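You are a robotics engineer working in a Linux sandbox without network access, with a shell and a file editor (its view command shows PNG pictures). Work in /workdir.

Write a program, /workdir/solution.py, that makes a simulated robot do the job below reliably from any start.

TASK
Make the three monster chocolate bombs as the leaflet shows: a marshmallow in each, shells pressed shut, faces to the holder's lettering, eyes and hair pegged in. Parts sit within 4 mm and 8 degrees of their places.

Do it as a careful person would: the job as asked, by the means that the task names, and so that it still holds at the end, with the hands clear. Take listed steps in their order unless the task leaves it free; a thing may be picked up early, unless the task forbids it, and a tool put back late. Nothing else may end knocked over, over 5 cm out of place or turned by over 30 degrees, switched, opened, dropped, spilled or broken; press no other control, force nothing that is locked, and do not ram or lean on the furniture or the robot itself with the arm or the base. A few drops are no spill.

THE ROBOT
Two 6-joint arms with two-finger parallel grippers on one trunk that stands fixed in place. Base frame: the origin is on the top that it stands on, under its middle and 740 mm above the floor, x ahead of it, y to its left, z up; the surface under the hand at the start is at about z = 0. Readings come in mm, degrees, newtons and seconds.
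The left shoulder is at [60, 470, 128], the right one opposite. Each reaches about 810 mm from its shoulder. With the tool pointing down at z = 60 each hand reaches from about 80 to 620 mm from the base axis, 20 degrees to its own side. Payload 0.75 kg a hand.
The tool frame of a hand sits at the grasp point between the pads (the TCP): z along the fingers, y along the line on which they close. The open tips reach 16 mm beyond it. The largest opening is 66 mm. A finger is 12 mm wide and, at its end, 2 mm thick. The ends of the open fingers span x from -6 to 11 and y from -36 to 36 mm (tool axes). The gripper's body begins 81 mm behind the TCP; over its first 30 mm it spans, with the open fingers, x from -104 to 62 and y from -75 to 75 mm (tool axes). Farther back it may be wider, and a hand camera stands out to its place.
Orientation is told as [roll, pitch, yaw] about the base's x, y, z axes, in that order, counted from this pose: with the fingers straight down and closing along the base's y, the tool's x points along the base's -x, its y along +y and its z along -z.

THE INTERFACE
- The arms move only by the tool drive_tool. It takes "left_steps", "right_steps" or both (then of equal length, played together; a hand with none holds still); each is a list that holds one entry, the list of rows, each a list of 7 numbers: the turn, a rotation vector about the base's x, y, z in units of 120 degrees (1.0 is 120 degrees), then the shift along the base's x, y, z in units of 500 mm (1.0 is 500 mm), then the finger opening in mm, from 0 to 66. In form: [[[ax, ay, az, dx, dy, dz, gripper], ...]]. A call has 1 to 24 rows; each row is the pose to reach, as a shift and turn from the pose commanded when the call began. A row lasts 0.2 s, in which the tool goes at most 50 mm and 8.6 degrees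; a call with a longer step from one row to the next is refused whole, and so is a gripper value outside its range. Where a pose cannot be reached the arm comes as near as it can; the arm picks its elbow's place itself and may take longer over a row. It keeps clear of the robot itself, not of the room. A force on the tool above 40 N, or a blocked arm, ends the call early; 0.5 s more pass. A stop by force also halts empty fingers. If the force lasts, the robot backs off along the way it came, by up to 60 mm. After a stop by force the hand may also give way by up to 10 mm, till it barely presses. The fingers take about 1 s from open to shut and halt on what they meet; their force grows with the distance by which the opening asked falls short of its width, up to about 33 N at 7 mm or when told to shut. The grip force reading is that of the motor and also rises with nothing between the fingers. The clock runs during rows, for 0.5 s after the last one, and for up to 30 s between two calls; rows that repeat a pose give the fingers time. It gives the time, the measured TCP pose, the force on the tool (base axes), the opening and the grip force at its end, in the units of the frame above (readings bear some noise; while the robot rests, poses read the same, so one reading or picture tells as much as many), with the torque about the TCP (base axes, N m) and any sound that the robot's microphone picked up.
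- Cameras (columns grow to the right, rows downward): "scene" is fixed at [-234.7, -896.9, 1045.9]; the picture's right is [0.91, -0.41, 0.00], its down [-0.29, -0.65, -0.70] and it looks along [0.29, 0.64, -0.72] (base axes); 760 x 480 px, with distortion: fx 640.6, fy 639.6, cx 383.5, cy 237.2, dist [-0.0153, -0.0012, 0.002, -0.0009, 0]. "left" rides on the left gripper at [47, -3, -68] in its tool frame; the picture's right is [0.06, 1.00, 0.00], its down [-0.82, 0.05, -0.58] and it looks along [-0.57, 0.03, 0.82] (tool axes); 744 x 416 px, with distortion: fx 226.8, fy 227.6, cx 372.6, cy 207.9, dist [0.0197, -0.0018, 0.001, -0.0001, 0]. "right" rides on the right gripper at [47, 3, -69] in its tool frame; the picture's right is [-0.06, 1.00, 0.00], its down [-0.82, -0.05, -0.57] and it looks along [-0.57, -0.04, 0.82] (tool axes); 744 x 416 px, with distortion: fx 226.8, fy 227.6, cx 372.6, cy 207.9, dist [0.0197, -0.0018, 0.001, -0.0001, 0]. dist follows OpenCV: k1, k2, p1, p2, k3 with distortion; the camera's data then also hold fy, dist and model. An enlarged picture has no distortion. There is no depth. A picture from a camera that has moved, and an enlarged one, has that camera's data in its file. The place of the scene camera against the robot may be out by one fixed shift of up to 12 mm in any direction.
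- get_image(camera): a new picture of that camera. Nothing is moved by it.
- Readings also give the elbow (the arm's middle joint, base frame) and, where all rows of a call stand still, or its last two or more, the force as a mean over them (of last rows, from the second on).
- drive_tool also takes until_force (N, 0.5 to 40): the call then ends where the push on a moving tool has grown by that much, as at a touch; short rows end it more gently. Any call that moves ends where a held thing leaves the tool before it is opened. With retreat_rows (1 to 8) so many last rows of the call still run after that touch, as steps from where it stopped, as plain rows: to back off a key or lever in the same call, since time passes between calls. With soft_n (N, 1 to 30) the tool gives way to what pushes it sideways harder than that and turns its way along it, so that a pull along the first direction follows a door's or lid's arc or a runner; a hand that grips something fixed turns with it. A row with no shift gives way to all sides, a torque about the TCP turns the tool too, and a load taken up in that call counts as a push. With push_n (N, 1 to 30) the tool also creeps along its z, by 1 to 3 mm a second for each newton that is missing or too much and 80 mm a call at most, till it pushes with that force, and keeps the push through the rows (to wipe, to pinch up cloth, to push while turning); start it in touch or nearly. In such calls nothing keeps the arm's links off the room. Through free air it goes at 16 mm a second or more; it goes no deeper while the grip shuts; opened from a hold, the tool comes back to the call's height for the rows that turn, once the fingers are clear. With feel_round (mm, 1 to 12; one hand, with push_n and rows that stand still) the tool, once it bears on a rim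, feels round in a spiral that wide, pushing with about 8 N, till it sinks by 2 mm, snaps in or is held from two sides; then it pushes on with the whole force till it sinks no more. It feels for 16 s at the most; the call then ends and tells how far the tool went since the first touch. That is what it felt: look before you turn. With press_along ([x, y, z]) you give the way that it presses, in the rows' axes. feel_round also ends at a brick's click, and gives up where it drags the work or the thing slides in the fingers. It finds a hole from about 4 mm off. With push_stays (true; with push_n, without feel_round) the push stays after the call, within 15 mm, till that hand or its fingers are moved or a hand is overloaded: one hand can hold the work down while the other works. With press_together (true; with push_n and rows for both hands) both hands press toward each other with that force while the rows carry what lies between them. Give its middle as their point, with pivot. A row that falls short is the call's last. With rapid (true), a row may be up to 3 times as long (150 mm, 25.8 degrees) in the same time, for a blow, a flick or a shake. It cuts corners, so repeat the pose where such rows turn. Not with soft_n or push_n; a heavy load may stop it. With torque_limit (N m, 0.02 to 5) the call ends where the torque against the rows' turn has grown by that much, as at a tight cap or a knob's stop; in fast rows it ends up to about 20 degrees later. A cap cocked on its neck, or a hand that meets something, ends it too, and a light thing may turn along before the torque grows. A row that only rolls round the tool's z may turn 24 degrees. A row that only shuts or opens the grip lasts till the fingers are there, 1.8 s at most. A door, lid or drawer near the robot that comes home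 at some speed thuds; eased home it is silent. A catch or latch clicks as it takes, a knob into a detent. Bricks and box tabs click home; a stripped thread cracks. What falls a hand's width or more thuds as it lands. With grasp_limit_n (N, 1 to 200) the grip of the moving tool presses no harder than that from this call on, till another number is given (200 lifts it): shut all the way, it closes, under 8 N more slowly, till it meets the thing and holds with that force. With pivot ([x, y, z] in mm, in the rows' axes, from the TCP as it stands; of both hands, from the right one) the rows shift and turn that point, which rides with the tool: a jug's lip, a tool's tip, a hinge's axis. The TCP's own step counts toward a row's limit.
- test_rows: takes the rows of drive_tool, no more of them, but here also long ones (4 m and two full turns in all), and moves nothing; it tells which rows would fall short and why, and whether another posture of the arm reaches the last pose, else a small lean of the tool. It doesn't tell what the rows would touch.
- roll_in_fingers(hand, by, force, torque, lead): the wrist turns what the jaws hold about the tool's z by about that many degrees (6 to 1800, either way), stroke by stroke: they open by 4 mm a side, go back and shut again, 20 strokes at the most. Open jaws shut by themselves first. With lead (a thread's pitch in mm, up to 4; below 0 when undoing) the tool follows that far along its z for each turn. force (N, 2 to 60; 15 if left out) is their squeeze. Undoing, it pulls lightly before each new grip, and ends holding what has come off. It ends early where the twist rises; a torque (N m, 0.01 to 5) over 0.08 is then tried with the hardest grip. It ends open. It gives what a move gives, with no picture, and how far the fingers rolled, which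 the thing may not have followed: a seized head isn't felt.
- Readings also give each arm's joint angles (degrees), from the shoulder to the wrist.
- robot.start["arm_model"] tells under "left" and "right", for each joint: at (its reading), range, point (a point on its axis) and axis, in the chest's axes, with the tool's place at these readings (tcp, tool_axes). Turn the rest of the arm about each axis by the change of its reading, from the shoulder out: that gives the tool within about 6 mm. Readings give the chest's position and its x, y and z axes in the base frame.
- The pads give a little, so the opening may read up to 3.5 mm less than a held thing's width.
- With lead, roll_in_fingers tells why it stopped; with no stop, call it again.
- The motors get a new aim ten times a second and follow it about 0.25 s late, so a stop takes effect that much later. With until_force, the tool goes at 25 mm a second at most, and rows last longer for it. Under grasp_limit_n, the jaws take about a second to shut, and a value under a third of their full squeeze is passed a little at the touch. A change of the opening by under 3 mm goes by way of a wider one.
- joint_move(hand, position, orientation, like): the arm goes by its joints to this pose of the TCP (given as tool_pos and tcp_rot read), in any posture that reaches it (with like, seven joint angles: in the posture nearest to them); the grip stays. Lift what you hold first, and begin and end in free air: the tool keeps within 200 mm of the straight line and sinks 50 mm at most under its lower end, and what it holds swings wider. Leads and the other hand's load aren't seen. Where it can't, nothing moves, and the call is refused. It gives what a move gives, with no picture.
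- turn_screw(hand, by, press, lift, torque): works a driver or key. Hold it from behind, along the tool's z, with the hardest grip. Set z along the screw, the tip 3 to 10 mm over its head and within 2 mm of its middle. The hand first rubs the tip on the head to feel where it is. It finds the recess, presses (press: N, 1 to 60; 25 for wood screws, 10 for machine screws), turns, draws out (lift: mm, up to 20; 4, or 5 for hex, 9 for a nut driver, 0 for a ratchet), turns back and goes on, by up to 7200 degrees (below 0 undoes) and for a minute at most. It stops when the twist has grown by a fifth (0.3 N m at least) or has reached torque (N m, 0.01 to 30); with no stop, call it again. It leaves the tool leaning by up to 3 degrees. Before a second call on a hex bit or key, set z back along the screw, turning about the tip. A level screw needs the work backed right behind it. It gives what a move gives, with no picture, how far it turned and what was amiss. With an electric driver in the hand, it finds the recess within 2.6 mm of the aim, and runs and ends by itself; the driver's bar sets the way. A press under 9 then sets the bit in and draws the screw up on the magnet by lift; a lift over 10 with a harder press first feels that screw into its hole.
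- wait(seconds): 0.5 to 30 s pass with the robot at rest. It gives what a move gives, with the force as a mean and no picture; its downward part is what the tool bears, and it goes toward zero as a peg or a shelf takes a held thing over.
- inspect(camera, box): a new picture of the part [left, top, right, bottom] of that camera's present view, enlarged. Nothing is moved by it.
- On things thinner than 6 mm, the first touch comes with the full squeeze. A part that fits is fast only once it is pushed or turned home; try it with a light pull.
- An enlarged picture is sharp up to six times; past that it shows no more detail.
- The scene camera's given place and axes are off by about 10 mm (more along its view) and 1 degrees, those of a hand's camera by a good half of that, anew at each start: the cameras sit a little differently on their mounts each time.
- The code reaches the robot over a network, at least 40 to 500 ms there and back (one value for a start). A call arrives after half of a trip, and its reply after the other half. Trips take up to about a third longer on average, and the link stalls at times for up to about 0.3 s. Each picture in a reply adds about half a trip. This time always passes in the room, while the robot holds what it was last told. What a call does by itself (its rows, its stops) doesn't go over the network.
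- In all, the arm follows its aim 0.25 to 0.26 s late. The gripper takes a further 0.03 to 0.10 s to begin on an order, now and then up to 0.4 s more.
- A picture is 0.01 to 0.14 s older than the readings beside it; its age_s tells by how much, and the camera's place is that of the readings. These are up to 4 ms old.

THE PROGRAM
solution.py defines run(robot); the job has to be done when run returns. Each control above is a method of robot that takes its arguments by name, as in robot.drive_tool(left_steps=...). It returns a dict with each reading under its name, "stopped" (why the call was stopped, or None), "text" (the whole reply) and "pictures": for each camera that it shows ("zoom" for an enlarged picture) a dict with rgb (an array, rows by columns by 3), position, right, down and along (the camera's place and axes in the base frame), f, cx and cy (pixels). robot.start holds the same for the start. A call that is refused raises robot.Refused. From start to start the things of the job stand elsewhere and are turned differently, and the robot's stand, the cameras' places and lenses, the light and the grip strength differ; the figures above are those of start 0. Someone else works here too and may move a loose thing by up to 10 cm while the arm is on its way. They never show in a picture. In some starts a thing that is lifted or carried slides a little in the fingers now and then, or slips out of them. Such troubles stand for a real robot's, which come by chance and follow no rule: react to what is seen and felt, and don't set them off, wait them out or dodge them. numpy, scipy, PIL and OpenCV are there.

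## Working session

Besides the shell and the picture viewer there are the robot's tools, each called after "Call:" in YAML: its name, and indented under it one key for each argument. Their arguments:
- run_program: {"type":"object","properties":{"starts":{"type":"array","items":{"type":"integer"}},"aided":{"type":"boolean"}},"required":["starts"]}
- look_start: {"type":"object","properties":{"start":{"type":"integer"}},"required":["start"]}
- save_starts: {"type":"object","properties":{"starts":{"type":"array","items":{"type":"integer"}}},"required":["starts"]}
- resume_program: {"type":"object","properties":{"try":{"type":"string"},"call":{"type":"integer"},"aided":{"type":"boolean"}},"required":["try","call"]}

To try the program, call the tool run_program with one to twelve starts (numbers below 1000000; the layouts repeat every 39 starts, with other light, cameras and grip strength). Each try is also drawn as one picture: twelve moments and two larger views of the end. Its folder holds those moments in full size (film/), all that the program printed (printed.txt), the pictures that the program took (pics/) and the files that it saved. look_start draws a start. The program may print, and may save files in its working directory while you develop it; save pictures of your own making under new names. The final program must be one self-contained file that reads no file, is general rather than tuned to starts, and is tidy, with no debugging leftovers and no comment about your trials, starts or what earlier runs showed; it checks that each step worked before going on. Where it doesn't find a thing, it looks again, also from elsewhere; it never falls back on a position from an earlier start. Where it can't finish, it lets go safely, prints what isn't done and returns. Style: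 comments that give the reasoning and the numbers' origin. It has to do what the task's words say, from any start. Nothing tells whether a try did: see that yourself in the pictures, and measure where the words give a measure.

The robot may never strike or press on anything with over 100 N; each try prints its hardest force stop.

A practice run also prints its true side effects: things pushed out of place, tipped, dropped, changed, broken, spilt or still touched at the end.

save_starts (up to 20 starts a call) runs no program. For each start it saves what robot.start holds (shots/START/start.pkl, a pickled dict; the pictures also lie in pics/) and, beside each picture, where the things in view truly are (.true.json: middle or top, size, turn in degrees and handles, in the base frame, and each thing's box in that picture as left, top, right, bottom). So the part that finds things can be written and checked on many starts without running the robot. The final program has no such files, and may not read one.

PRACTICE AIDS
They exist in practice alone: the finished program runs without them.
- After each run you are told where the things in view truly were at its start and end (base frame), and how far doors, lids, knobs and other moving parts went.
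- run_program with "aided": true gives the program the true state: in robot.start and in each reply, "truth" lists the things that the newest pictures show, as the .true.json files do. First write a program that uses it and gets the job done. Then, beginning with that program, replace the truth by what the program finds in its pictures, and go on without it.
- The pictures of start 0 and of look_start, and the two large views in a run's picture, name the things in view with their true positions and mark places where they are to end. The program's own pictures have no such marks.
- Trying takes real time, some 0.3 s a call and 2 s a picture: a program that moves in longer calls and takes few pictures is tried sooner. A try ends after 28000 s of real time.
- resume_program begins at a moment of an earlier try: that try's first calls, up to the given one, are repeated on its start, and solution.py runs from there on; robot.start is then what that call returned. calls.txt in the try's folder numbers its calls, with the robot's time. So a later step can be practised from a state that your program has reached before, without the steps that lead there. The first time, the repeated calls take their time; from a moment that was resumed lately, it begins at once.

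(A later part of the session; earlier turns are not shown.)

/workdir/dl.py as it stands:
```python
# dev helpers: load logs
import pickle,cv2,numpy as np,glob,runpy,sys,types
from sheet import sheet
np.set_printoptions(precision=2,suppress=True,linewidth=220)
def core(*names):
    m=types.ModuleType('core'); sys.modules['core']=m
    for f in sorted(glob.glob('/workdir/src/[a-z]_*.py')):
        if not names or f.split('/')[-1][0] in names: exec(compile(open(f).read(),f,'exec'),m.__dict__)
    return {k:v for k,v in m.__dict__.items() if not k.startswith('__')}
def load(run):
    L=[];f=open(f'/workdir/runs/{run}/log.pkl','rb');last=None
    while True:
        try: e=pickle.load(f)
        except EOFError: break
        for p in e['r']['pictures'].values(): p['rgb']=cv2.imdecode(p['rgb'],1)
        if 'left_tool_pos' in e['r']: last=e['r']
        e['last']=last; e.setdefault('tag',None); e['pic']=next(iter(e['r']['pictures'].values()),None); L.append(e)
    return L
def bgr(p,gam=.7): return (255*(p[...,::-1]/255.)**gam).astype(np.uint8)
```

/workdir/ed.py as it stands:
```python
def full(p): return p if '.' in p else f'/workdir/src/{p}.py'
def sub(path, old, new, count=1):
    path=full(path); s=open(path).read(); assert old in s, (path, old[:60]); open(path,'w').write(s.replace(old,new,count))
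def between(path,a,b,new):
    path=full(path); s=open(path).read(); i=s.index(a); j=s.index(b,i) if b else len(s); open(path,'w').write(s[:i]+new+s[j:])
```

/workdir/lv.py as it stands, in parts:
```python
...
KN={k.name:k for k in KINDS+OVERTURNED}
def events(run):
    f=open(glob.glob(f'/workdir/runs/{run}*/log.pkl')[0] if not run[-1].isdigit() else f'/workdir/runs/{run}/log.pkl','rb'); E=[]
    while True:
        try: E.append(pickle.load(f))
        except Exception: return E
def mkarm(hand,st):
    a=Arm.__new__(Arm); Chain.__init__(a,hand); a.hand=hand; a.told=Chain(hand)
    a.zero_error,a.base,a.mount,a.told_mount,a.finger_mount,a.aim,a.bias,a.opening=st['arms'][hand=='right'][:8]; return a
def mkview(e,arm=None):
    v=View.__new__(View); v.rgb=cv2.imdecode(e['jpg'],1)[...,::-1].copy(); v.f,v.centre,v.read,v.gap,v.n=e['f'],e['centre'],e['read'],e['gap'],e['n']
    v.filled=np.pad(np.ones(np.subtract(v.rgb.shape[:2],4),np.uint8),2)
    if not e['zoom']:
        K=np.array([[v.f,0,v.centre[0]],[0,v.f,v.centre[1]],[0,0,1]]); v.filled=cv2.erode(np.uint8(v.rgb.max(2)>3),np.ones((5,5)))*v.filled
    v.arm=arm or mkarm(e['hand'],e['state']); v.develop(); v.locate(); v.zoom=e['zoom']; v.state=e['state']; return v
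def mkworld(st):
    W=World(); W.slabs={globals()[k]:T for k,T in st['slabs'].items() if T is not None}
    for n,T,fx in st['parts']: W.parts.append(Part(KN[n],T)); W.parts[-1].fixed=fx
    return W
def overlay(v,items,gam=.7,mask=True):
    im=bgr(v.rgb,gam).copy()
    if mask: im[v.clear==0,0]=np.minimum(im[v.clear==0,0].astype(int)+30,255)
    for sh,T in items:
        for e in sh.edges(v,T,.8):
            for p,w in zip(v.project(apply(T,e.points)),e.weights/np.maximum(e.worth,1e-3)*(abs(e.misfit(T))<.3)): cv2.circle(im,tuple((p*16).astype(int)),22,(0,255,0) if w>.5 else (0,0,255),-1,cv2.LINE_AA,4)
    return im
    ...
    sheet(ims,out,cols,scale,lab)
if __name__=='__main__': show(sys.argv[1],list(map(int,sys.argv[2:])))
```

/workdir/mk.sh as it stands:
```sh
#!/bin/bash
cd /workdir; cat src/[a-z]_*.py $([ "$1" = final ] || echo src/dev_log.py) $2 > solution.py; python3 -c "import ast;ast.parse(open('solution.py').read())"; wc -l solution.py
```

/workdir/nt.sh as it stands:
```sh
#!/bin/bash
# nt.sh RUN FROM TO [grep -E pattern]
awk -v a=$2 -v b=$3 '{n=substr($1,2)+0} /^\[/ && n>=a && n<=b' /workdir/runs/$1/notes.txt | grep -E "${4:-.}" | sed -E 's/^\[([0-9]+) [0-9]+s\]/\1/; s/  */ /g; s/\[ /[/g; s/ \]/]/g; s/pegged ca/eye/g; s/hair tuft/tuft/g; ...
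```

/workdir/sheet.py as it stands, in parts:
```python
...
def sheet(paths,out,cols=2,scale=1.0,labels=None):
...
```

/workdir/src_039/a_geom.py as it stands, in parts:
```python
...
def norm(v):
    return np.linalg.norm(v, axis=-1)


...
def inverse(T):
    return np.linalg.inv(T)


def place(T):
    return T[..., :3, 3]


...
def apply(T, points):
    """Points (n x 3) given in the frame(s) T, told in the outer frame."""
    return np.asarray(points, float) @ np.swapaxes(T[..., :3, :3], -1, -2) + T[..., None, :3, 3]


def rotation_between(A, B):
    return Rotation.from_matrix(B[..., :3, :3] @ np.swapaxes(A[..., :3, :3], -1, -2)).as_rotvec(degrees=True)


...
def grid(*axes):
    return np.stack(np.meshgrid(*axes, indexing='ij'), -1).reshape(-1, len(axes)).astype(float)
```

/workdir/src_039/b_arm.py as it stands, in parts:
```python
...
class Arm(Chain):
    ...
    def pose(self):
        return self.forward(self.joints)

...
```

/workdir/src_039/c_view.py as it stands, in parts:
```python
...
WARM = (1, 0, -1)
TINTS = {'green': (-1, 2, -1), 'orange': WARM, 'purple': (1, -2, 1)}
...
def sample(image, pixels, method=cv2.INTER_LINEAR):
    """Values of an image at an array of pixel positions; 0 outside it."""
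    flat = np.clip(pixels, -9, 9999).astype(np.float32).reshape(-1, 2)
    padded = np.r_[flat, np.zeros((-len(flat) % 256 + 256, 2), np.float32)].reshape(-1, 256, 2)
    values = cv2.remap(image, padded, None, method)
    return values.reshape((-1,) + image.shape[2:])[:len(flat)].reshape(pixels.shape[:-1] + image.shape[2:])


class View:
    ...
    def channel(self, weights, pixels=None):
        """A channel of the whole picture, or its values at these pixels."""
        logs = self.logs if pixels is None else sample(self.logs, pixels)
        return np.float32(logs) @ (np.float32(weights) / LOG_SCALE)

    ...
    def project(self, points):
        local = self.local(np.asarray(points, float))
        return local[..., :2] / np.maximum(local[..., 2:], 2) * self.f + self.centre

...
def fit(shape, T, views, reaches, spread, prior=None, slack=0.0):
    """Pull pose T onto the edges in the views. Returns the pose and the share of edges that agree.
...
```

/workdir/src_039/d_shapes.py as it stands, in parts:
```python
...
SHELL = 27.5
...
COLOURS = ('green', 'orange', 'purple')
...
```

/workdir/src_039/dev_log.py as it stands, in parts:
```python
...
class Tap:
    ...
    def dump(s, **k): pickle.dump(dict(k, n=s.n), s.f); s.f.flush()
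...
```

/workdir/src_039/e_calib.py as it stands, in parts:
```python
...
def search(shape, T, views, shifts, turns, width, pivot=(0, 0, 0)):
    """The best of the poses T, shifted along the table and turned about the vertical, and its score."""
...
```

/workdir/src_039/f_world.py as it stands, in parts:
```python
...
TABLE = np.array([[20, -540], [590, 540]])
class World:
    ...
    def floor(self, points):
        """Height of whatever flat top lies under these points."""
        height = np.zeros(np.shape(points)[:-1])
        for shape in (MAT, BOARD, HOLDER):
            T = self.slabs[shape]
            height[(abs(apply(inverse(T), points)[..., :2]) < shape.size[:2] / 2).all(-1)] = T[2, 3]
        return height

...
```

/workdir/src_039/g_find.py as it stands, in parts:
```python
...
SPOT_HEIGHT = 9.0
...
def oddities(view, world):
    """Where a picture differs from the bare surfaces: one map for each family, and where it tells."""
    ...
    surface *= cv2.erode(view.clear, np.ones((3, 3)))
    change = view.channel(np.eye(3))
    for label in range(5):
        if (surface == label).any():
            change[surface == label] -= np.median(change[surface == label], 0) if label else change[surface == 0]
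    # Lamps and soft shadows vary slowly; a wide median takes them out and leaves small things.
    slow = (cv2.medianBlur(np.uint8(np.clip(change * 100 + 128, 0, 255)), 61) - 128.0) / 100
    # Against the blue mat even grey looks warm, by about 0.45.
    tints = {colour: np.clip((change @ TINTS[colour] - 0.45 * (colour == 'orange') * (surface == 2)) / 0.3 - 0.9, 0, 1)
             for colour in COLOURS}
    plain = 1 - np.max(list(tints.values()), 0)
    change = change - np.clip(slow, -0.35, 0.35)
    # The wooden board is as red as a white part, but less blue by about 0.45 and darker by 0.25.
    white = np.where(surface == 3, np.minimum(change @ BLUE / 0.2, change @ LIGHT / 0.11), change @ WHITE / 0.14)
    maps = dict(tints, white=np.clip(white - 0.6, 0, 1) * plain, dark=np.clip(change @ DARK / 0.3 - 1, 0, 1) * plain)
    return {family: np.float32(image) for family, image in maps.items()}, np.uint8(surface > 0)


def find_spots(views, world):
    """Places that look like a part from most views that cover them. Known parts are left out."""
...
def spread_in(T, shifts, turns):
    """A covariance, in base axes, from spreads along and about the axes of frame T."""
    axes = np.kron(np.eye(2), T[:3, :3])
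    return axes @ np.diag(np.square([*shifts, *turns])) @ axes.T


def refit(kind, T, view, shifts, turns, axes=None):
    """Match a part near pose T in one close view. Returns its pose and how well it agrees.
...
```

```bash
cd /workdir && sed -n 1,233p src/c_view.py; python3 lv.py 039_start110 219 276 264 266
```

```text
# ---------------------------------------------------------------- pictures and edges

# Channels are weighted sums of log R, G, B, so brightness and colour cast only add a constant.
LIGHT = (0.33, 0.34, 0.33)
DARK = (-0.33, -0.34, -0.33)
WHITE = (1.4, 0, -0.4)
BLUE = (-1, 0, 1)
WARM = (1, 0, -1)
TINTS = {'green': (-1, 2, -1), 'orange': WARM, 'purple': (1, -2, 1)}
# A white part is lighter than the ground where lit and darker where shaded, so any change counts.
ANY = ((0.58, 0, 0), (0, 0.58, 0), (0, 0, 0.58))
LOG_SCALE = 4096


def step_between(inner, outer, channel):
    return norm(inner - outer) if channel is ANY else inner - outer


def finger_section(back, gap):
    """Corners of the +y finger's cross-section, so far behind its 9.8 x 1.4 end, in the tool frame."""
    return TIP + np.array([[x, gap / 2 + y, -back] for x in (4.9 + 0.204 * back, -4.9 - 0.363 * back)
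                           for y in (0.103 * back, 1.43 + 0.444 * back)])


def sample(image, pixels, method=cv2.INTER_LINEAR):
    """Values of an image at an array of pixel positions; 0 outside it."""
    flat = np.clip(pixels, -9, 9999).astype(np.float32).reshape(-1, 2)
    padded = np.r_[flat, np.zeros((-len(flat) % 256 + 256, 2), np.float32)].reshape(-1, 256, 2)
    values = cv2.remap(image, padded, None, method)
    return values.reshape((-1,) + image.shape[2:])[:len(flat)].reshape(pixels.shape[:-1] + image.shape[2:])


class View:
    """A hand camera's picture, free of distortion, and the place that it was taken from."""

    def __init__(self, picture, arm):
        self.rgb, self.f = picture['rgb'], picture['f']
        self.centre = np.array([picture['cx'], picture['cy']])
        self.filled = np.pad(np.ones(np.subtract(self.rgb.shape[:2], 4), np.uint8), 2)
        if 'dist' in picture:
            lens, ideal = (np.array([[self.f, 0, picture['cx']], [0, fy, picture['cy']], [0, 0, 1]])
                           for fy in (picture['fy'], self.f))
            self.rgb, self.filled = (cv2.undistort(image, lens, np.array(picture['dist']), None, ideal)
                                     for image in (self.rgb, self.filled))
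        # Free fingers stand where they were told to, which is surer than their reading.
        self.arm, self.gap = arm, arm.opening if abs(arm.gap - arm.opening) < 1.2 else arm.gap
        # The camera's place tells how the arm has crept since its joints were read.
        creep = twist_between(arm.told.forward(arm.read), camera_pose(picture) @ inverse(arm.told_mount))
        self.read = arm.read + np.linalg.lstsq(arm.told.jacobian(arm.read), creep, rcond=0.005)[0]
        self.develop()
        self.locate()

    def develop(self):
        """Keep the logarithms of the smoothed colours, as short integers to save memory."""
        smooth = cv2.GaussianBlur(self.rgb.astype(np.float32), (0, 0), 0.6 + self.f / 1500)
        self.logs = np.int16(np.log(smooth + 8) * LOG_SCALE)

    def locate(self):
        """Apply the arm's present calibration, and mask what its fingers hide."""
        self.tool = self.arm.forward(self.read + self.arm.zero_error)
        self.pose = self.tool @ self.arm.mount
        self.clear = self.filled.copy()
        # Behind its taper a finger swells toward the camera.
        root = grid([-30, 21], self.gap / 2 + np.array([3, 24]), [-36])
        knuckle = grid([-30, 31], self.gap / 2 + np.array([3, 60]), [-48, -62])
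        for side in (1, -1):
            for piece in (np.r_[finger_section(0, self.gap), finger_section(48, self.gap)],
                          np.r_[finger_section(40, self.gap), root], np.r_[root, knuckle]):
                self.hide(apply(self.tool, piece * [1, side, 1]), 0.5)

    def hide(self, points, margin):
        """Mask the outline of a convex thing, widened by so many mm."""
        outline = cv2.convexHull(np.clip(self.project(points), -9999, 9999).astype(np.int32))
        cv2.fillConvexPoly(self.clear, outline, 0)
        cv2.polylines(self.clear, [outline], True, 0, int(2 * margin * self.f / 90) + 2)

    def channel(self, weights, pixels=None):
        """A channel of the whole picture, or its values at these pixels."""
        logs = self.logs if pixels is None else sample(self.logs, pixels)
        return np.float32(logs) @ (np.float32(weights) / LOG_SCALE)

    def local(self, points):
        return (points - place(self.pose)) @ self.pose[:3, :3]

    def project(self, points):
        local = self.local(np.asarray(points, float))
        return local[..., :2] / np.maximum(local[..., 2:], 2) * self.f + self.centre

    def sees(self, points):
        return sample(self.clear, self.project(points), cv2.INTER_NEAREST) > 0

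    def values(self, weights, points):
        return self.channel(weights, self.project(points))


class Edges:
    """Model points, each paired with the edge that a picture shows nearest to it.

    An edge and the camera span a plane, on which the model point ought to lie. planes holds
    their normals in the camera's frame, so a misfit comes out in mm at the thing itself.
    """

    def __init__(self, view, T, points, outward, weights, channel, reach, mask=None):
        world = apply(T, points)
        pixels, depth = view.project(world), np.maximum(view.local(world)[:, 2], 2)
        spacing = np.maximum(reach * view.f / depth / 8, 0.5 + view.f / 2000)
        stations = np.arange(-10, 11)
        lines = pixels[:, None] + (spacing[:, None] * stations)[..., None] * outward[:, None]
        beside = (outward[:, ::-1] * [1, -1])[:, None] * (1 + view.f / 1000)
        profile = sum(view.channel(channel, lines + k * beside) for k in (-1, 0, 1)) / 3
        shown = sample(view.clear if mask is None else mask, lines, cv2.INTER_NEAREST) > 0
        drop = step_between(profile[:, :-2], profile[:, 2:], channel) * shown[:, :-2] * shown[:, 2:]
        peak = (drop[:, 1:-1] >= drop[:, :-2]) & (drop[:, 1:-1] >= drop[:, 2:])
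        nearness = np.exp(-0.5 * (stations[2:-2] * (spacing * depth / view.f)[:, None] / (0.7 * reach)) ** 2)
        best = np.argmax(np.sqrt(np.maximum(drop[:, 1:-1], 0)) * peak * nearness, 1)
        before, at, after = (drop[np.arange(len(best)), best + k] for k in range(3))
        offset = best - 8 + np.clip((before - after) / np.minimum(2 * (before - 2 * at + after), -1e-9), -0.5, 0.5)
        found = (pixels + (offset * spacing)[:, None] * outward - view.centre) / view.f
        planes = np.c_[outward, -(outward * found).sum(1)]
        keep = shown[:, 8:13].all(1) & (depth > 15)
        self.view, self.points, self.planes = view, points[keep], unit(planes[keep])
        self.worth = weights[keep]
        # A step of 2 % in the channel is grain; from 8 % on it is a sure edge.
        self.weights = self.worth * np.clip((at[keep] - 0.02) / 0.06, 0, 1)

    def misfit(self, T, camera=None):
        camera = self.view.pose if camera is None else camera
        return (((apply(T, self.points) - place(camera)) @ camera[:3, :3]) * self.planes).sum(1)


def along_line(view, T, line, spacing):
    """Evenly spaced points of a model's polyline, with its left-hand normals in the picture."""
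    pixels = view.project(apply(T, line))
    length = np.r_[0, np.cumsum(norm(np.diff(line, axis=0)) + 1e-9)]
    stations = np.arange(spacing / 2, length[-1], spacing)
    piece = np.searchsorted(length, stations) - 1
    points = np.array([np.interp(stations, length, column) for column in line.T]).T
    return points, unit(np.diff(pixels, axis=0))[piece][:, ::-1] * [1, -1]


class Shape:
    """A thing as convex pieces, which give its outline, and marks drawn on it.

    A mark is (polyline, channel, weight, facing): seen from where facing points, the line runs
    clockwise round the area that is the stronger in that channel. With no facing it lies on a
    ball about the origin. A weight, and the trust in the outline, may be a function of the
    points and the camera's place.
    """

    def __init__(self, pieces, channel, spacing, marks=(), trust=1.0):
        self.pieces, self.channel, self.spacing, self.marks = pieces, channel, spacing, marks
        self.trust = trust
        self.points = np.concatenate(pieces)

    def outline(self, view, T):
        hulls = [piece[cv2.convexHull(np.float32(view.project(apply(T, piece))), returnPoints=False)[:, 0]]
                 for piece in self.pieces]
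        corners = [view.project(apply(T, hull)) for hull in hulls]
        found = []
        for i, hull in enumerate(hulls):
            points, outward = along_line(view, T, np.r_[hull, hull[:1]], self.spacing)
            pixels, free = view.project(apply(T, points)), np.ones(len(points), bool)
            for other in corners[:i] + corners[i + 1:]:
                sides = unit(np.roll(other, -1, 0) - other)[:, ::-1] * [1, -1]
                free &= ((pixels[:, None] - other) * sides).sum(2).max(1) > 2
            found.append((points[free], outward[free]))
        return [np.concatenate(part) for part in zip(*found)]

    def lines(self, view, T):
        """The edges that this view should show: points, outward normals, weights and channel."""
        eye = apply(inverse(T), [place(view.pose)])[0]
        found = [(*self.outline(view, T), self.trust, self.channel)]
        for line, channel, weight, facing in self.marks:
            spacing = min(self.spacing, norm(np.diff(line, axis=0)).sum() / 20)
            points, outward = along_line(view, T, line, spacing)
            seen = angle(points if facing is None else facing, eye - points) < 72
            if seen.any():
                found.append((points[seen], outward[seen], weight, channel))
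        return [(points, outward, weight(points, eye) if callable(weight) else np.full(len(points), weight), channel)
                for points, outward, weight, channel in found]

    def edges(self, view, T, reach):
        return [Edges(view, T, *line, reach) for line in self.lines(view, T)]


def fit(shape, T, views, reaches, spread, prior=None, slack=0.0):
    """Pull pose T onto the edges in the views. Returns the pose and the share of edges that agree.

    spread is how far the pose may plausibly lie from the prior (three shifts and three turns in
    base axes, or a 6 x 6 covariance). Each view before the last may be off by slack mm.
    """
    prior = T if prior is None else prior
    count = 6 + 3 * (len(views) - 1)
    stiffness = np.eye(count) / max(slack, 0.01) ** 2
    stiffness[:6, :6] = np.diag(1 / np.square(spread)) if np.ndim(spread) == 1 else np.linalg.inv(spread)
    offsets, agreement = np.zeros((len(views), 3)), 0.0
    for reach in reaches:
        found = [(i, edges) for i, view in enumerate(views) for edges in shape.edges(view, shift(offsets[i]) @ T, reach)]
        weights, worth = (np.concatenate([getattr(edges, name) for _, edges in found]) for name in ('weights', 'worth'))
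        if weights.sum() < 6:
            return T, 0.0
        for _ in range(4):
            misfit = np.concatenate([edges.misfit(shift(offsets[i]) @ T) for i, edges in found])
            rows = []
            for i, edges in found:
                normals = edges.planes @ edges.view.pose[:3, :3].T
                rows.append(np.c_[leverage(edges.points @ T[:3, :3].T, normals), np.kron(np.eye(len(views))[i, :-1], normals)])
            J = np.concatenate(rows)
            # An edge point is good to about 0.25 mm; those far from the rest count little.
            pull = weights / (1 + (misfit / (0.3 * reach)) ** 2) / (0.25**2 + (0.2 * reach) ** 2)
            state = np.r_[twist_between(prior, T), offsets[:-1].ravel()]
            step = -np.linalg.solve(J.T @ (J * pull[:, None]) + stiffness, J.T @ (pull * misfit) + stiffness @ state)
            T = nudged(T, step[:6])
            offsets[:-1] += step[6:].reshape(-1, 3)
        agreement = (weights / (1 + (misfit / (0.35 * reach)) ** 4)).sum() / worth.sum()
    return T, agreement


def contrast(shape, T, view, shifts, width):
    """For each shift of pose T: how strongly the picture steps across the model's edges.

    Returns the sum over the edge points in view and their count; width is the tolerance in mm.
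    """
    total, count = np.zeros((2, len(shifts)))
    for points, outward, weights, channel in shape.lines(view, T):
        world = apply(T, points)
        across = outward * (width * view.f / np.maximum(view.local(world)[:, 2:], 15))
        pixels = view.project(world + shifts[:, None])
        shown = weights * np.minimum(*(sample(view.clear, pixels + k * across, cv2.INTER_NEAREST) for k in (-1, 1)))
        step = step_between(*(view.channel(channel, pixels + k * across) for k in (-1, 1)), channel)
        total, count = total + (np.tanh(step / 0.25) * shown).sum(1), count + shown.sum(1)
    return np.array([total, count])
```

View /workdir/v/s1.png

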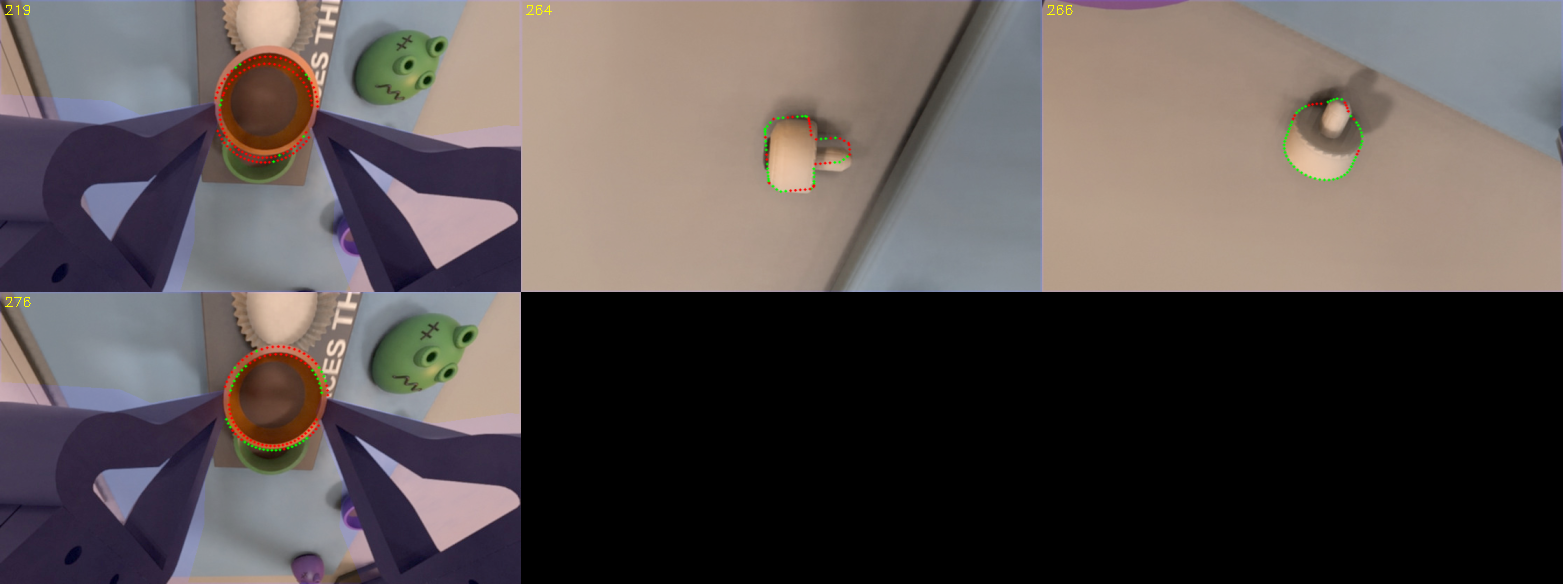

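```bash
cd /workdir && cat > t88.py <<'E'
from lv import *
E=events('039_start110'); ims=[]
for n in (219,276):
    e=[e for e in E if e['what']=='view' and e['n']==n][0]; v=mkview(e)
    h=[x for x in E if x['what']=='hold' and x['view']==n][0]; kind=KN[h['kind']]; before=h['prior']
    spreads=([2, 0.4, 2], [1.5, 4, 2])
    T,a=refit(kind,before,v,*spreads,v.tool); print(n,a,(inverse(v.tool)@T)[:3,3]-(inverse(v.tool)@before)[:3,3],rotation_between(before,T))
    ims.append(overlay(v,[(kind.shape,T)]))
    T,a=fit(kind.shape,before,[v],(4,3,2,1.5,1,.7),spread_in(v.tool,*spreads)); print(n,a,(inverse(v.tool)@T)[:3,3]-(inverse(v.tool)@before)[:3,3],rotation_between(before,T))
    ims.append(overlay(v,[(kind.shape,T)]))
    c=v.channel(WARM); ims.append(cv2.cvtColor(np.uint8(np.clip(c*120+60,0,255)),cv2.COLOR_GRAY2BGR))
sheet(ims,'v/s1.png',3,.75,list(range(6)))
E
python3 t88.py; W=170 ./nt.sh 039_start110 287 305
```

```text
219 0.4779684989747901 [ 3.67 -0.21  0.7 ] [ 2.44 -0.33 -0.11]
219 0.3870728152093682 [-0.05  0.18  5.27] [ 2.32 -2.27 -0.93]
276 0.5132874327843439 [-1.11 -0.29  0.43] [ 5.24 -0.78 -1.21]
276 0.5126131488270803 [-1.12 -0.29  0.42] [ 5.26 -0.76 -1.21]
287 truth oB[416 4 24] t0 y-43;
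287 id o [410 4 21] 1 oB/0:0.91 oB/0:0.90 oB^/174:0.58
287 -> oB [410.1 3.9 23.2] tilt 0.2@-180 yaw -7
287 PLAN oB [410 4 23] tilt 0 cost 0.3 right lean 15 to goal [334.6 7.4 26.3] tilt 0.0@0 yaw -180 0.3s
290 truth oB[416 4 24] t0 y-43;
290 follow oB 0.93 ok moved [0 0.7 0.9 1.4 0.5 0] [410.2 4.6 12.6] tilt 1.5@-76 yaw -7
293 descend 3 miss [1.1 0.2 0.4] rot 0.6 F [1 0 1]
294 grip 54.0
297 truth oB[341 -50 63] t2 y-43;
297 hold oB 0.71 ok gap 54 moved [-0.1 0.7 0.4 0.8 0.1 0.3] [336.1 -49.2 52.4] tilt 0.7@-72 yaw -7
297 slab 0.97 moved [-0.4 0.1 0.3 -0 -0 -0.2]
301 descend 4 miss [-0.1 -0.7 -0.7] rot 0.3 F [2 3 4]
305 truth oB[340 8 38] t0 y-42;
305 follow oB 0.78 ok moved [0.4 0.5 0.9 0.7 -0.6 -0] [334.6 8 27.2] tilt 0.9@-130 yaw -180
305 PLAN pB [209 194 23] tilt 0 cost 0.6 left lean 22 to goal [334.6 -77.5 26.3] tilt 0.0@0 yaw -180 0.2s
```

View /workdir/v/s1.png

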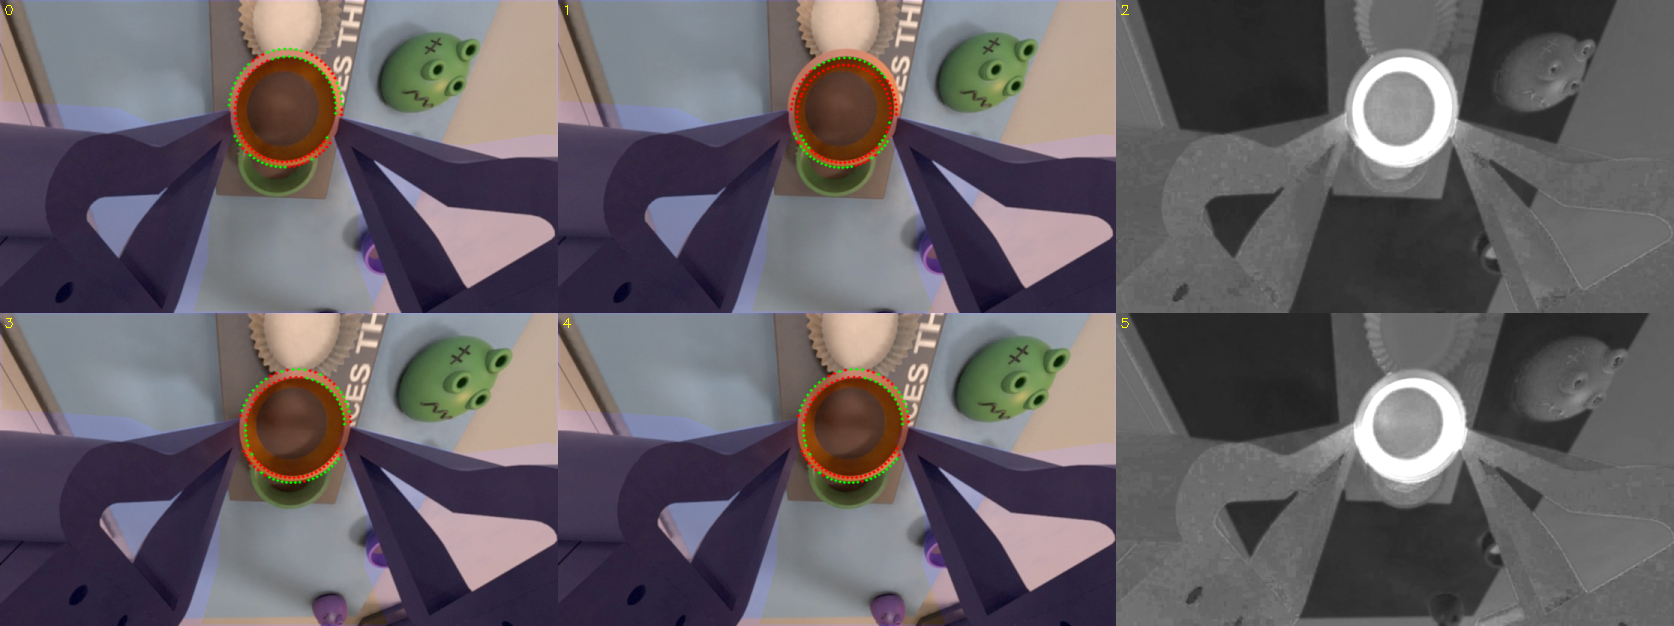

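```bash
cd /workdir && W=170 ./nt.sh 039_start110 0 400 "mount|calibrated| hold " | head -24; cat runs/03[89]_*/notes.txt | grep " hold " | awk '{k=$4" "$5; for(i=5;i<9;i++) if($i=="ok"||$i=="BAD"){print k,$(i-1)}}' | sed -E 's/^(eye) [0-9.]+/\1/; s/^(marshmallow) [0-9.]+/\1/' | python3 -c "
import sys,collections,numpy as np
d=collections.defaultdict(list)
for l in sys.stdin: *k,v=l.split(); d[' '.join(k)].append(float(v))
for k,v in sorted(d.items()): print(k,len(v),np.sort(v)[:6],np.median(v))"
```

```text
7 mount left 0.76 [-6.96 -8.16 -2.81]
13 mount left 0.8 [-6.99 -8.13 -2.91]
32 mount right 0.95 [2.82 1.03 -4.25]
38 mount right 0.89 [2.77 0.87 -4.18]
79 calibrated [array([-0.93, 0.28, -0.51, 2.73, 2.74, -2.92]), array([-0.24, -0 , 0.04, 1.48, 1.05, -0.47])] [334.3 7.7 24] tilt 0.0@0 yaw -90 [344.1 7.4 12] tilt 0.0@0 y
201 hold gB 0.72 ok gap 53.8 moved [-0.2 -0.6 -0.7 1 0.1 0] [290.5 80.6 57.9] tilt 0.7@-111 yaw -93
219 hold oB 0.49 BAD gap 52.9 moved [0 0 0 0 0 0] [335.9 63.8 52.7] tilt 0.5@-4 yaw -13
276 hold oB 0.53 BAD gap 54 moved [0 0 0 0 0 0] [337.2 58.6 47.6] tilt 0.5@-40 yaw -26
297 hold oB 0.71 ok gap 54 moved [-0.1 0.7 0.4 0.8 0.1 0.3] [336.1 -49.2 52.4] tilt 0.7@-72 yaw -7
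316 hold pB 0.95 ok gap 53.9 moved [0.3 -0.6 -0.2 -0.1 -1.5 0.9] [280.6 -51.2 56.7] tilt 1.2@115 yaw -40
334 hold mm 0.94 ok gap 20.9 moved [-0 0 -0 -0.7 -0.5 -0] [333.2 56.8 63.7] tilt 0.8@126 yaw 17
352 hold mm 0.95 ok gap 21.1 moved [-0 0.3 0.1 -0.2 -0.2 0.1] [318.3 23.1 63.7] tilt 0.4@145 yaw 1
368 hold mm 0.88 ok gap 21 moved [-0.5 0 -0.3 -0.7 -0.1 0.2] [353.6 -85 62.1] tilt 0.5@65 yaw -4
386 hold gF 0.76 ok gap 53.3 moved [0.4 0.6 -0.1 -0 0.3 0.4] [367.5 89 86.1] tilt 3.6@3 yaw 180
eye 149 [0.53 0.8  0.8  0.83 0.83 0.84] 0.93
green bottom 20 [0.59 0.63 0.63 0.65 0.72 0.75] 0.79
green face 20 [0.65 0.68 0.68 0.7  0.7  0.71] 0.74
hair tuft 76 [0.42 0.46 0.52 0.53 0.55 0.57] 0.7
marshmallow 63 [0.77 0.86 0.86 0.87 0.87 0.88] 0.95
orange botto 22 [0.49 0.53 0.61 0.67 0.68 0.68] 0.725
orange face 20 [0.6  0.65 0.68 0.68 0.69 0.7 ] 0.755
purple botto 20 [0.67 0.68 0.74 0.75 0.76 0.79] 0.82
purple face 20 [0.64 0.67 0.68 0.68 0.68 0.69] 0.71
```

```bash
cd /workdir && cat > t89.py <<'E'
from lv import *
import glob,os
out=[]
for r in sorted(glob.glob('runs/03[489]_*')):
    E=events(os.path.basename(r)); V={e['n']:e for e in E if e['what']=='view'}
    for x in E:
        if x['what']=='hold' and 'bottom' in x['kind'] and 'upside' not in x['kind']: out.append((os.path.basename(r),x,V[x['view']]))
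pickle.dump(out,open('bowlholds.pkl','wb')); print(len(out))
out.sort(key=lambda o:o[1]['score']); ims=[]
for r,x,e in out[:12]:
    v=mkview(e); kind=KN[x['kind']]; im=overlay(v,[(kind.shape,x['pose'])],mask=False); c=v.project(apply(x['pose'],[20*Z]))[0].astype(int); h=int(34*v.f/norm(place(x['pose'])+20*Z-place(v.pose)))
    ims.append(cv2.resize(np.pad(im,((200,200),(200,200),(0,0)))[c[1]+200-h:c[1]+200+h,c[0]+200-h:c[0]+200+h],(380,380),interpolation=cv2.INTER_CUBIC))
sheet(ims,'v/s1.png',4,1,[f"{o[0][9:]} {o[1]['score']:.2f}" for o in out[:12]])
E
python3 t89.py
```

```text
95
```

View /workdir/v/s1.png

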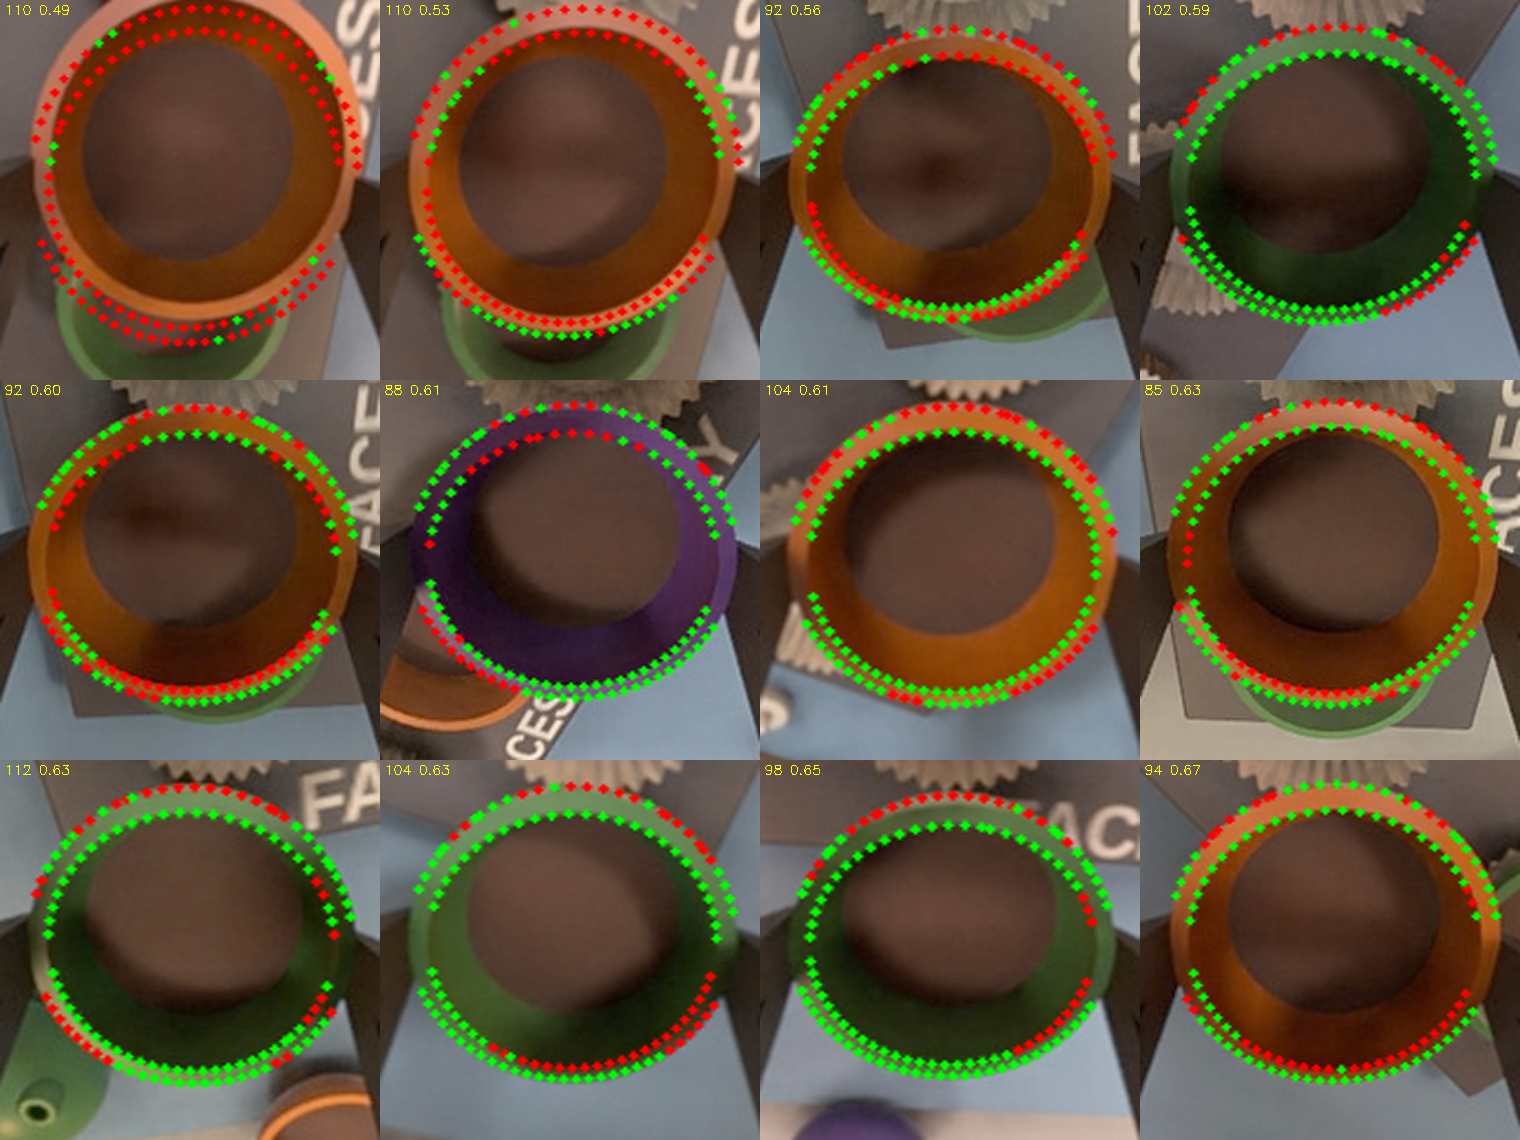

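```bash
cd /workdir && cat > t90.py <<'E'
# spots of the first stock, old and new code, against the parts that were found in the end
from lv import *
import glob,os,re
def first(run):
    f=open(f'runs/{run}/log.pkl','rb'); V=[]
    while True:
        e=pickle.load(f)
        if e['what']=='view':
            if e['zoom'] and e['state']['slabs']['LEAFLET'] is not None: st=e['state']; break
            if not e['zoom']: V.append(e)
    arms={h:mkarm(h,st) for h in('left','right')}; W=mkworld(st); W.parts=[]
    return W,[mkview(e,arms[e['hand']]) for e in V]
if __name__=='__main__':
  for r in sorted(glob.glob(sys.argv[1])):
    run=os.path.basename(r); W,views=first(run)
    S=find_spots(views,W)
    print(run,*[f'{s.family[0]}{s.point[:2].astype(int).tolist()}{s.strength:.2f}'.replace(' ','') for s in S if s.family in COLOURS])
E
python3 t90.py 'runs/03[89]_*' > v/old.txt; cat > e7.py <<'E'
from ed import *
sub('g_find', """    tints = {colour: np.clip((change @ TINTS[colour] - 0.45 * (colour == 'orange') * (surface == 2)) / 0.3 - 0.9, 0, 1)
             for colour in COLOURS}
""", """    hues = np.array([change @ TINTS[colour] - 0.45 * (colour == 'orange') * (surface == 2) for colour in COLOURS])
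    tints = dict(zip(COLOURS, np.clip(hues / 0.3 - 0.9, 0, 1) * (hues == hues.max(0))))
""")
E
python3 e7.py; ./mk.sh;  python3 t90.py 'runs/03[89]_*' > v/new.txt; paste -d'\n' v/old.txt v/new.txt | cut -c1-190
```

```text
2350 solution.py
038_start100 g[414,389]0.94 g[445,-75]0.48 p[148,281]0.95 p[412,38]0.56 o[162,157]0.98 o[255,418]0.89
038_start100 g[414,389]0.94 g[445,-75]0.48 p[148,281]0.95 p[412,38]0.56 o[162,157]0.98 o[255,418]0.88
038_start103 g[332,387]0.95 g[102,233]0.43 g[192,384]0.23 g[415,-28]0.23 p[342,228]0.98 p[488,276]0.47 p[440,284]0.24 o[193,380]0.97 o[407,-25]0.81
038_start103 g[332,387]0.95 g[102,233]0.42 p[342,228]0.98 p[488,276]0.47 p[440,284]0.24 o[193,380]0.97 o[407,-25]0.81
038_start104 g[477,274]0.92 g[369,387]0.36 g[181,388]0.30 p[173,52]0.99 p[367,237]0.56 o[100,227]0.80
038_start104 g[477,274]0.92 g[380,400]0.36 p[173,52]0.99 p[367,237]0.55 o[183,384]0.97 o[100,227]0.80
038_start109 g[245,221]0.97 g[434,14]0.50 g[204,404]0.27 p[399,390]0.95 p[488,297]0.75 o[205,394]0.96 o[167,68]0.82
038_start109 g[245,221]0.97 g[434,14]0.50 p[399,390]0.95 p[488,297]0.75 o[205,394]0.96 o[167,68]0.82
038_start93 g[454,296]0.96 g[219,289]0.38 g[502,298]0.23 p[224,394]0.95 p[406,-14]0.56 o[105,105]0.99 o[202,201]0.77
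038_start93 g[454,296]0.96 g[219,289]0.38 g[502,298]0.23 p[224,394]0.95 p[406,-14]0.56 o[105,105]0.99 o[202,201]0.77
038_start94 g[282,224]0.97 g[411,-96]0.48 p[273,407]0.91 p[145,152]0.42 p[114,189]0.22 o[190,235]0.98 o[103,246]0.81
038_start94 g[282,224]0.97 g[411,-96]0.48 p[273,407]0.91 p[145,152]0.41 p[114,189]0.22 o[190,234]0.98 o[103,246]0.81
038_start95 g[324,360]0.96 g[97,165]0.43 p[298,231]0.98 p[173,-8]0.49 o[150,303]0.96 o[434,316]0.86 o[480,327]0.22
038_start95 g[324,360]0.96 g[97,165]0.43 p[298,231]0.98 p[173,-8]0.49 o[150,303]0.96 o[434,316]0.86 o[480,327]0.22
038_start96 g[280,239]0.97 g[97,111]0.44 p[374,216]0.98 p[408,45]0.55 o[290,388]0.97 o[113,237]0.80
038_start96 g[280,239]0.97 g[97,111]0.44 p[374,216]0.98 p[408,45]0.55 o[290,388]0.97 o[113,237]0.80
038_start97 g[441,78]0.97 g[180,33]0.40 g[488,82]0.24 p[480,333]0.91 p[401,377]0.50 o[208,347]0.96 o[120,216]0.84
038_start97 g[441,78]0.97 g[180,33]0.40 g[488,82]0.24 p[480,333]0.91 p[401,377]0.49 o[208,347]0.96 o[120,216]0.84
038_start98 g[138,258]0.92 g[411,84]0.47 g[437,-90]0.22 p[114,341]0.76 p[110,113]0.70 o[285,272]0.97 o[422,-86]0.78
038_start98 g[138,258]0.92 g[411,84]0.47 p[114,341]0.76 p[110,113]0.70 o[285,272]0.97 o[422,-86]0.78
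039_start101 g[178,282]0.97 g[269,233]0.41 g[105,-6]0.34 p[263,381]0.95 p[183,144]0.50 o[472,286]0.81
039_start101 g[178,282]0.97 g[269,233]0.41 p[263,381]0.95 p[183,144]0.49 o[112,-7]0.97 o[472,286]0.81
039_start102 g[277,389]0.94 g[276,242]0.43 p[422,108]0.98 p[179,148]0.51 o[421,345]0.98 o[468,256]0.77 o[514,240]0.22
039_start102 g[277,389]0.94 g[277,242]0.43 p[422,108]0.98 p[179,148]0.50 o[421,345]0.98 o[468,256]0.77 o[514,240]0.22
039_start105 g[449,321]0.95 g[402,57]0.47 g[496,330]0.28 p[250,404]0.95 p[147,186]0.44 p[117,224]0.21 o[161,95]0.98 o[326,288]0.76
039_start105 g[449,321]0.95 g[402,57]0.47 g[496,330]0.28 p[250,404]0.95 p[147,186]0.44 p[117,224]0.21 o[161,95]0.98 o[326,288]0.76
039_start106 g[334,216]0.97 g[168,227]0.55 g[547,321]0.23 p[462,69]0.98 p[359,318]0.51 o[539,316]0.90 o[239,110]0.79 o[588,315]0.36
039_start106 g[334,216]0.97 g[168,227]0.55 p[462,69]0.98 p[359,318]0.51 o[540,316]0.90 o[239,110]0.79 o[588,303]0.33
039_start107 g[334,96]0.98 g[333,300]0.43 p[190,109]0.98 p[102,-48]0.52 o[159,289]0.95 o[419,174]0.80
039_start107 g[334,96]0.98 g[333,300]0.42 p[190,109]0.98 p[102,-48]0.52 o[159,289]0.95 o[419,174]0.80
039_start108 g[303,410]0.89 g[162,65]0.39 p[204,383]0.95 p[149,173]0.43 p[120,213]0.24 o[295,214]0.97 o[410,322]0.84
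039_start108 g[303,410]0.89 g[162,65]0.39 p[204,383]0.95 p[149,173]0.42 p[120,213]0.24 o[295,214]0.97 o[410,322]0.84
039_start110 g[229,29]0.98 g[483,364]0.47 p[244,341]0.96 p[207,196]0.51 o[530,285]0.92 o[470,35]0.80
039_start110 g[229,29]0.98 g[483,364]0.47 p[244,341]0.96 p[208,196]0.51 o[530,285]0.92 o[470,35]0.80
039_start111 g[399,25]0.97 g[321,258]0.47 p[157,182]0.98 p[144,48]0.38 p[101,71]0.24 o[441,343]0.97 o[309,345]0.86 o[488,354]0.22
039_start111 g[399,25]0.97 g[321,258]0.47 p[157,182]0.98 p[124,63]0.38 p[146,19]0.25 o[441,343]0.97 o[309,345]0.86 o[488,354]0.22
039_start112 g[182,178]0.98 g[278,228]0.43 p[251,406]0.90 p[145,-24]0.40 p[106,-53]0.22 o[400,178]0.98 o[131,86]0.69
039_start112 g[182,178]0.98 g[278,228]0.43 p[251,406]0.90 p[145,-24]0.40 p[106,-53]0.22 o[400,178]0.98 o[131,86]0.69
039_start99 g[280,352]0.95 g[320,190]0.45 p[382,387]0.95 p[144,-92]0.44 o[173,89]0.98 o[174,180]0.76
039_start99 g[280,352]0.95 g[320,190]0.45 p[382,387]0.95 p[144,-92]0.44 o[173,89]0.98 o[174,180]0.76
```

```bash
cd /workdir && cat > t91.py <<'E'
from t90 import *
out={}
for r in sorted(glob.glob('runs/03[0-9]_*')):
    run=os.path.basename(r)
    try: W,views=first(run)
    except Exception as ex: continue
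    if len(views)<20: continue
    step=2; xs, ys = (np.arange(low, high, step) for low, high in TABLE.T)
    points = grid(xs, ys, [0]); points[:, 2] = W.floor(points) + SPOT_HEIGHT; points = points.reshape(len(xs), len(ys), 3)
    sums, weight = {}, np.zeros(points.shape[:2])
    for view in views:
        maps, tells = oddities(view, W); pixels = view.project(points)
        steep = np.maximum((view.pose[2, 3] - points[..., 2]) / norm(points - place(view.pose)) - 0.45, 0)
        share = steep * sample(tells, pixels, cv2.INTER_NEAREST); weight += share
        for family, image in maps.items(): sums[family] = sums.get(family, 0) + share * sample(image, pixels)
    found=[]
    for l in open(r+'/notes.txt'):
        m=re.search(r'-> (.*?) \[\s*([-\d.]+)\s+([-\d.]+)\s+([-\d.]+)\s*\]',l)
        if m: found.append((int(l[1:].split()[0]),m[1],np.array([float(m[2]),float(m[3]),float(m[4])])))
    out[run]=({f:np.float16(s/(weight+.03)) for f,s in sums.items()},found,np.float16(points[...,2]),np.float16(weight))
pickle.dump(out,open('maps.pkl','wb')); print(len(out))
E
time python3 t91.py
```

```text
56
real	1m49.478s
user	1m53.466s
sys	0m6.763s
```

```bash
cd /workdir && cat > t92.py <<'E'
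from lv import *
M=pickle.load(open('maps.pkl','rb')); step=2; xs, ys = (np.arange(low, high, step) for low, high in TABLE.T); P=grid(xs,ys).reshape(len(xs),len(ys),2)
def kernel(R,r):
    g=np.arange(-int(R/step),int(R/step)+1)*step; d=np.hypot(*np.meshgrid(g,g)); k=np.float32((d<=R)&(d>=r)); return k/k.sum()
def spots(m,k,n=4):
    s=cv2.filter2D(np.float32(m),-1,k); out=[]
    for _ in range(n):
        p=P.reshape(-1,2)[s.argmax()]; p=P[(norm(P-p)<13)&(s>.85*s.max())].mean(0); out.append((p,s.max())); s[norm(P-p)<SHELL+21]=0
    return out
for R,r in ((27.5,0),(27.5,12),(27.5,17),(30,12),(30,17),(33,0),(33,15),(36,0)):
    k=kernel(R,r); err={'bottom':[],'face':[]}; st={'bottom':[],'face':[]}; false=[]
    for run,(maps,found,_,_) in M.items():
        for c in COLOURS:
            S=spots(maps[c],k); used=set()
            for w in err:
                f=[p for n,name,p in found if name.startswith(c+' '+w) and n<150][:1]
                if not f: continue
                d=[norm(p-f[0][:2]) for p,_ in S]; i=int(np.argmin(d))
                if d[i]>45: continue
                used.add(i); err[w].append(d[i]); st[w].append(S[i][1])
            if len(used)==2: false.append(max(s for i,(p,s) in enumerate(S) if i not in used))
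    print(R,r,*[f'{w}: n{len(err[w])} err med {np.median(err[w]):.1f} top {np.sort(err[w])[-5:].round(0)} weakest {np.sort(st[w])[:3]}' for w in err],'false',np.sort(false)[-3:])
E
python3 t92.py
```

```text
27.5 0 bottom: n163 err med 5.9 top [11. 12. 12. 24. 26.] weakest [0.33 0.35 0.37] face: n158 err med 1.3 top [5. 5. 5. 7. 7.] weakest [0.69 0.73 0.83] false [0.38 0.67 0.72]
27.5 12 bottom: n163 err med 5.2 top [11. 11. 11. 12. 22.] weakest [0.37 0.37 0.43] face: n158 err med 1.2 top [5. 5. 5. 6. 6.] weakest [0.63 0.68 0.8 ] false [0.41 0.68 0.73]
27.5 17 bottom: n163 err med 4.3 top [11. 12. 12. 12. 12.] weakest [0.43 0.44 0.51] face: n158 err med 1.1 top [4. 4. 5. 5. 5.] weakest [0.59 0.62 0.75] false [0.46 0.68 0.73]
30 12 bottom: n163 err med 5.5 top [13. 13. 13. 13. 13.] weakest [0.38 0.39 0.41] face: n158 err med 1.6 top [5. 5. 5. 5. 6.] weakest [0.53 0.56 0.69] false [0.41 0.67 0.72]
30 17 bottom: n163 err med 4.9 top [12. 12. 12. 13. 13.] weakest [0.43 0.44 0.46] face: n158 err med 1.6 top [5. 5. 5. 5. 6.] weakest [0.5  0.52 0.62] false [0.44 0.67 0.72]
33 0 bottom: n163 err med 7.0 top [13. 13. 13. 13. 13.] weakest [0.34 0.34 0.35] face: n158 err med 2.8 top [ 6.  6.  6.  6. 10.] weakest [0.49 0.52 0.62] false [0.38 0.65 0.71]
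33 15 bottom: n163 err med 5.7 top [13. 13. 13. 14. 14.] weakest [0.4  0.4  0.41] face: n157 err med 2.2 top [6. 6. 6. 6. 7.] weakest [0.43 0.45 0.53] false [0.38 0.39 0.71]
36 0 bottom: n161 err med 7.7 top [14. 14. 15. 15. 15.] weakest [0.31 0.31 0.32] face: n158 err med 4.8 top [8. 8. 8. 8. 9.] weakest [0.42 0.44 0.53] false [0.27 0.34 0.34]
```

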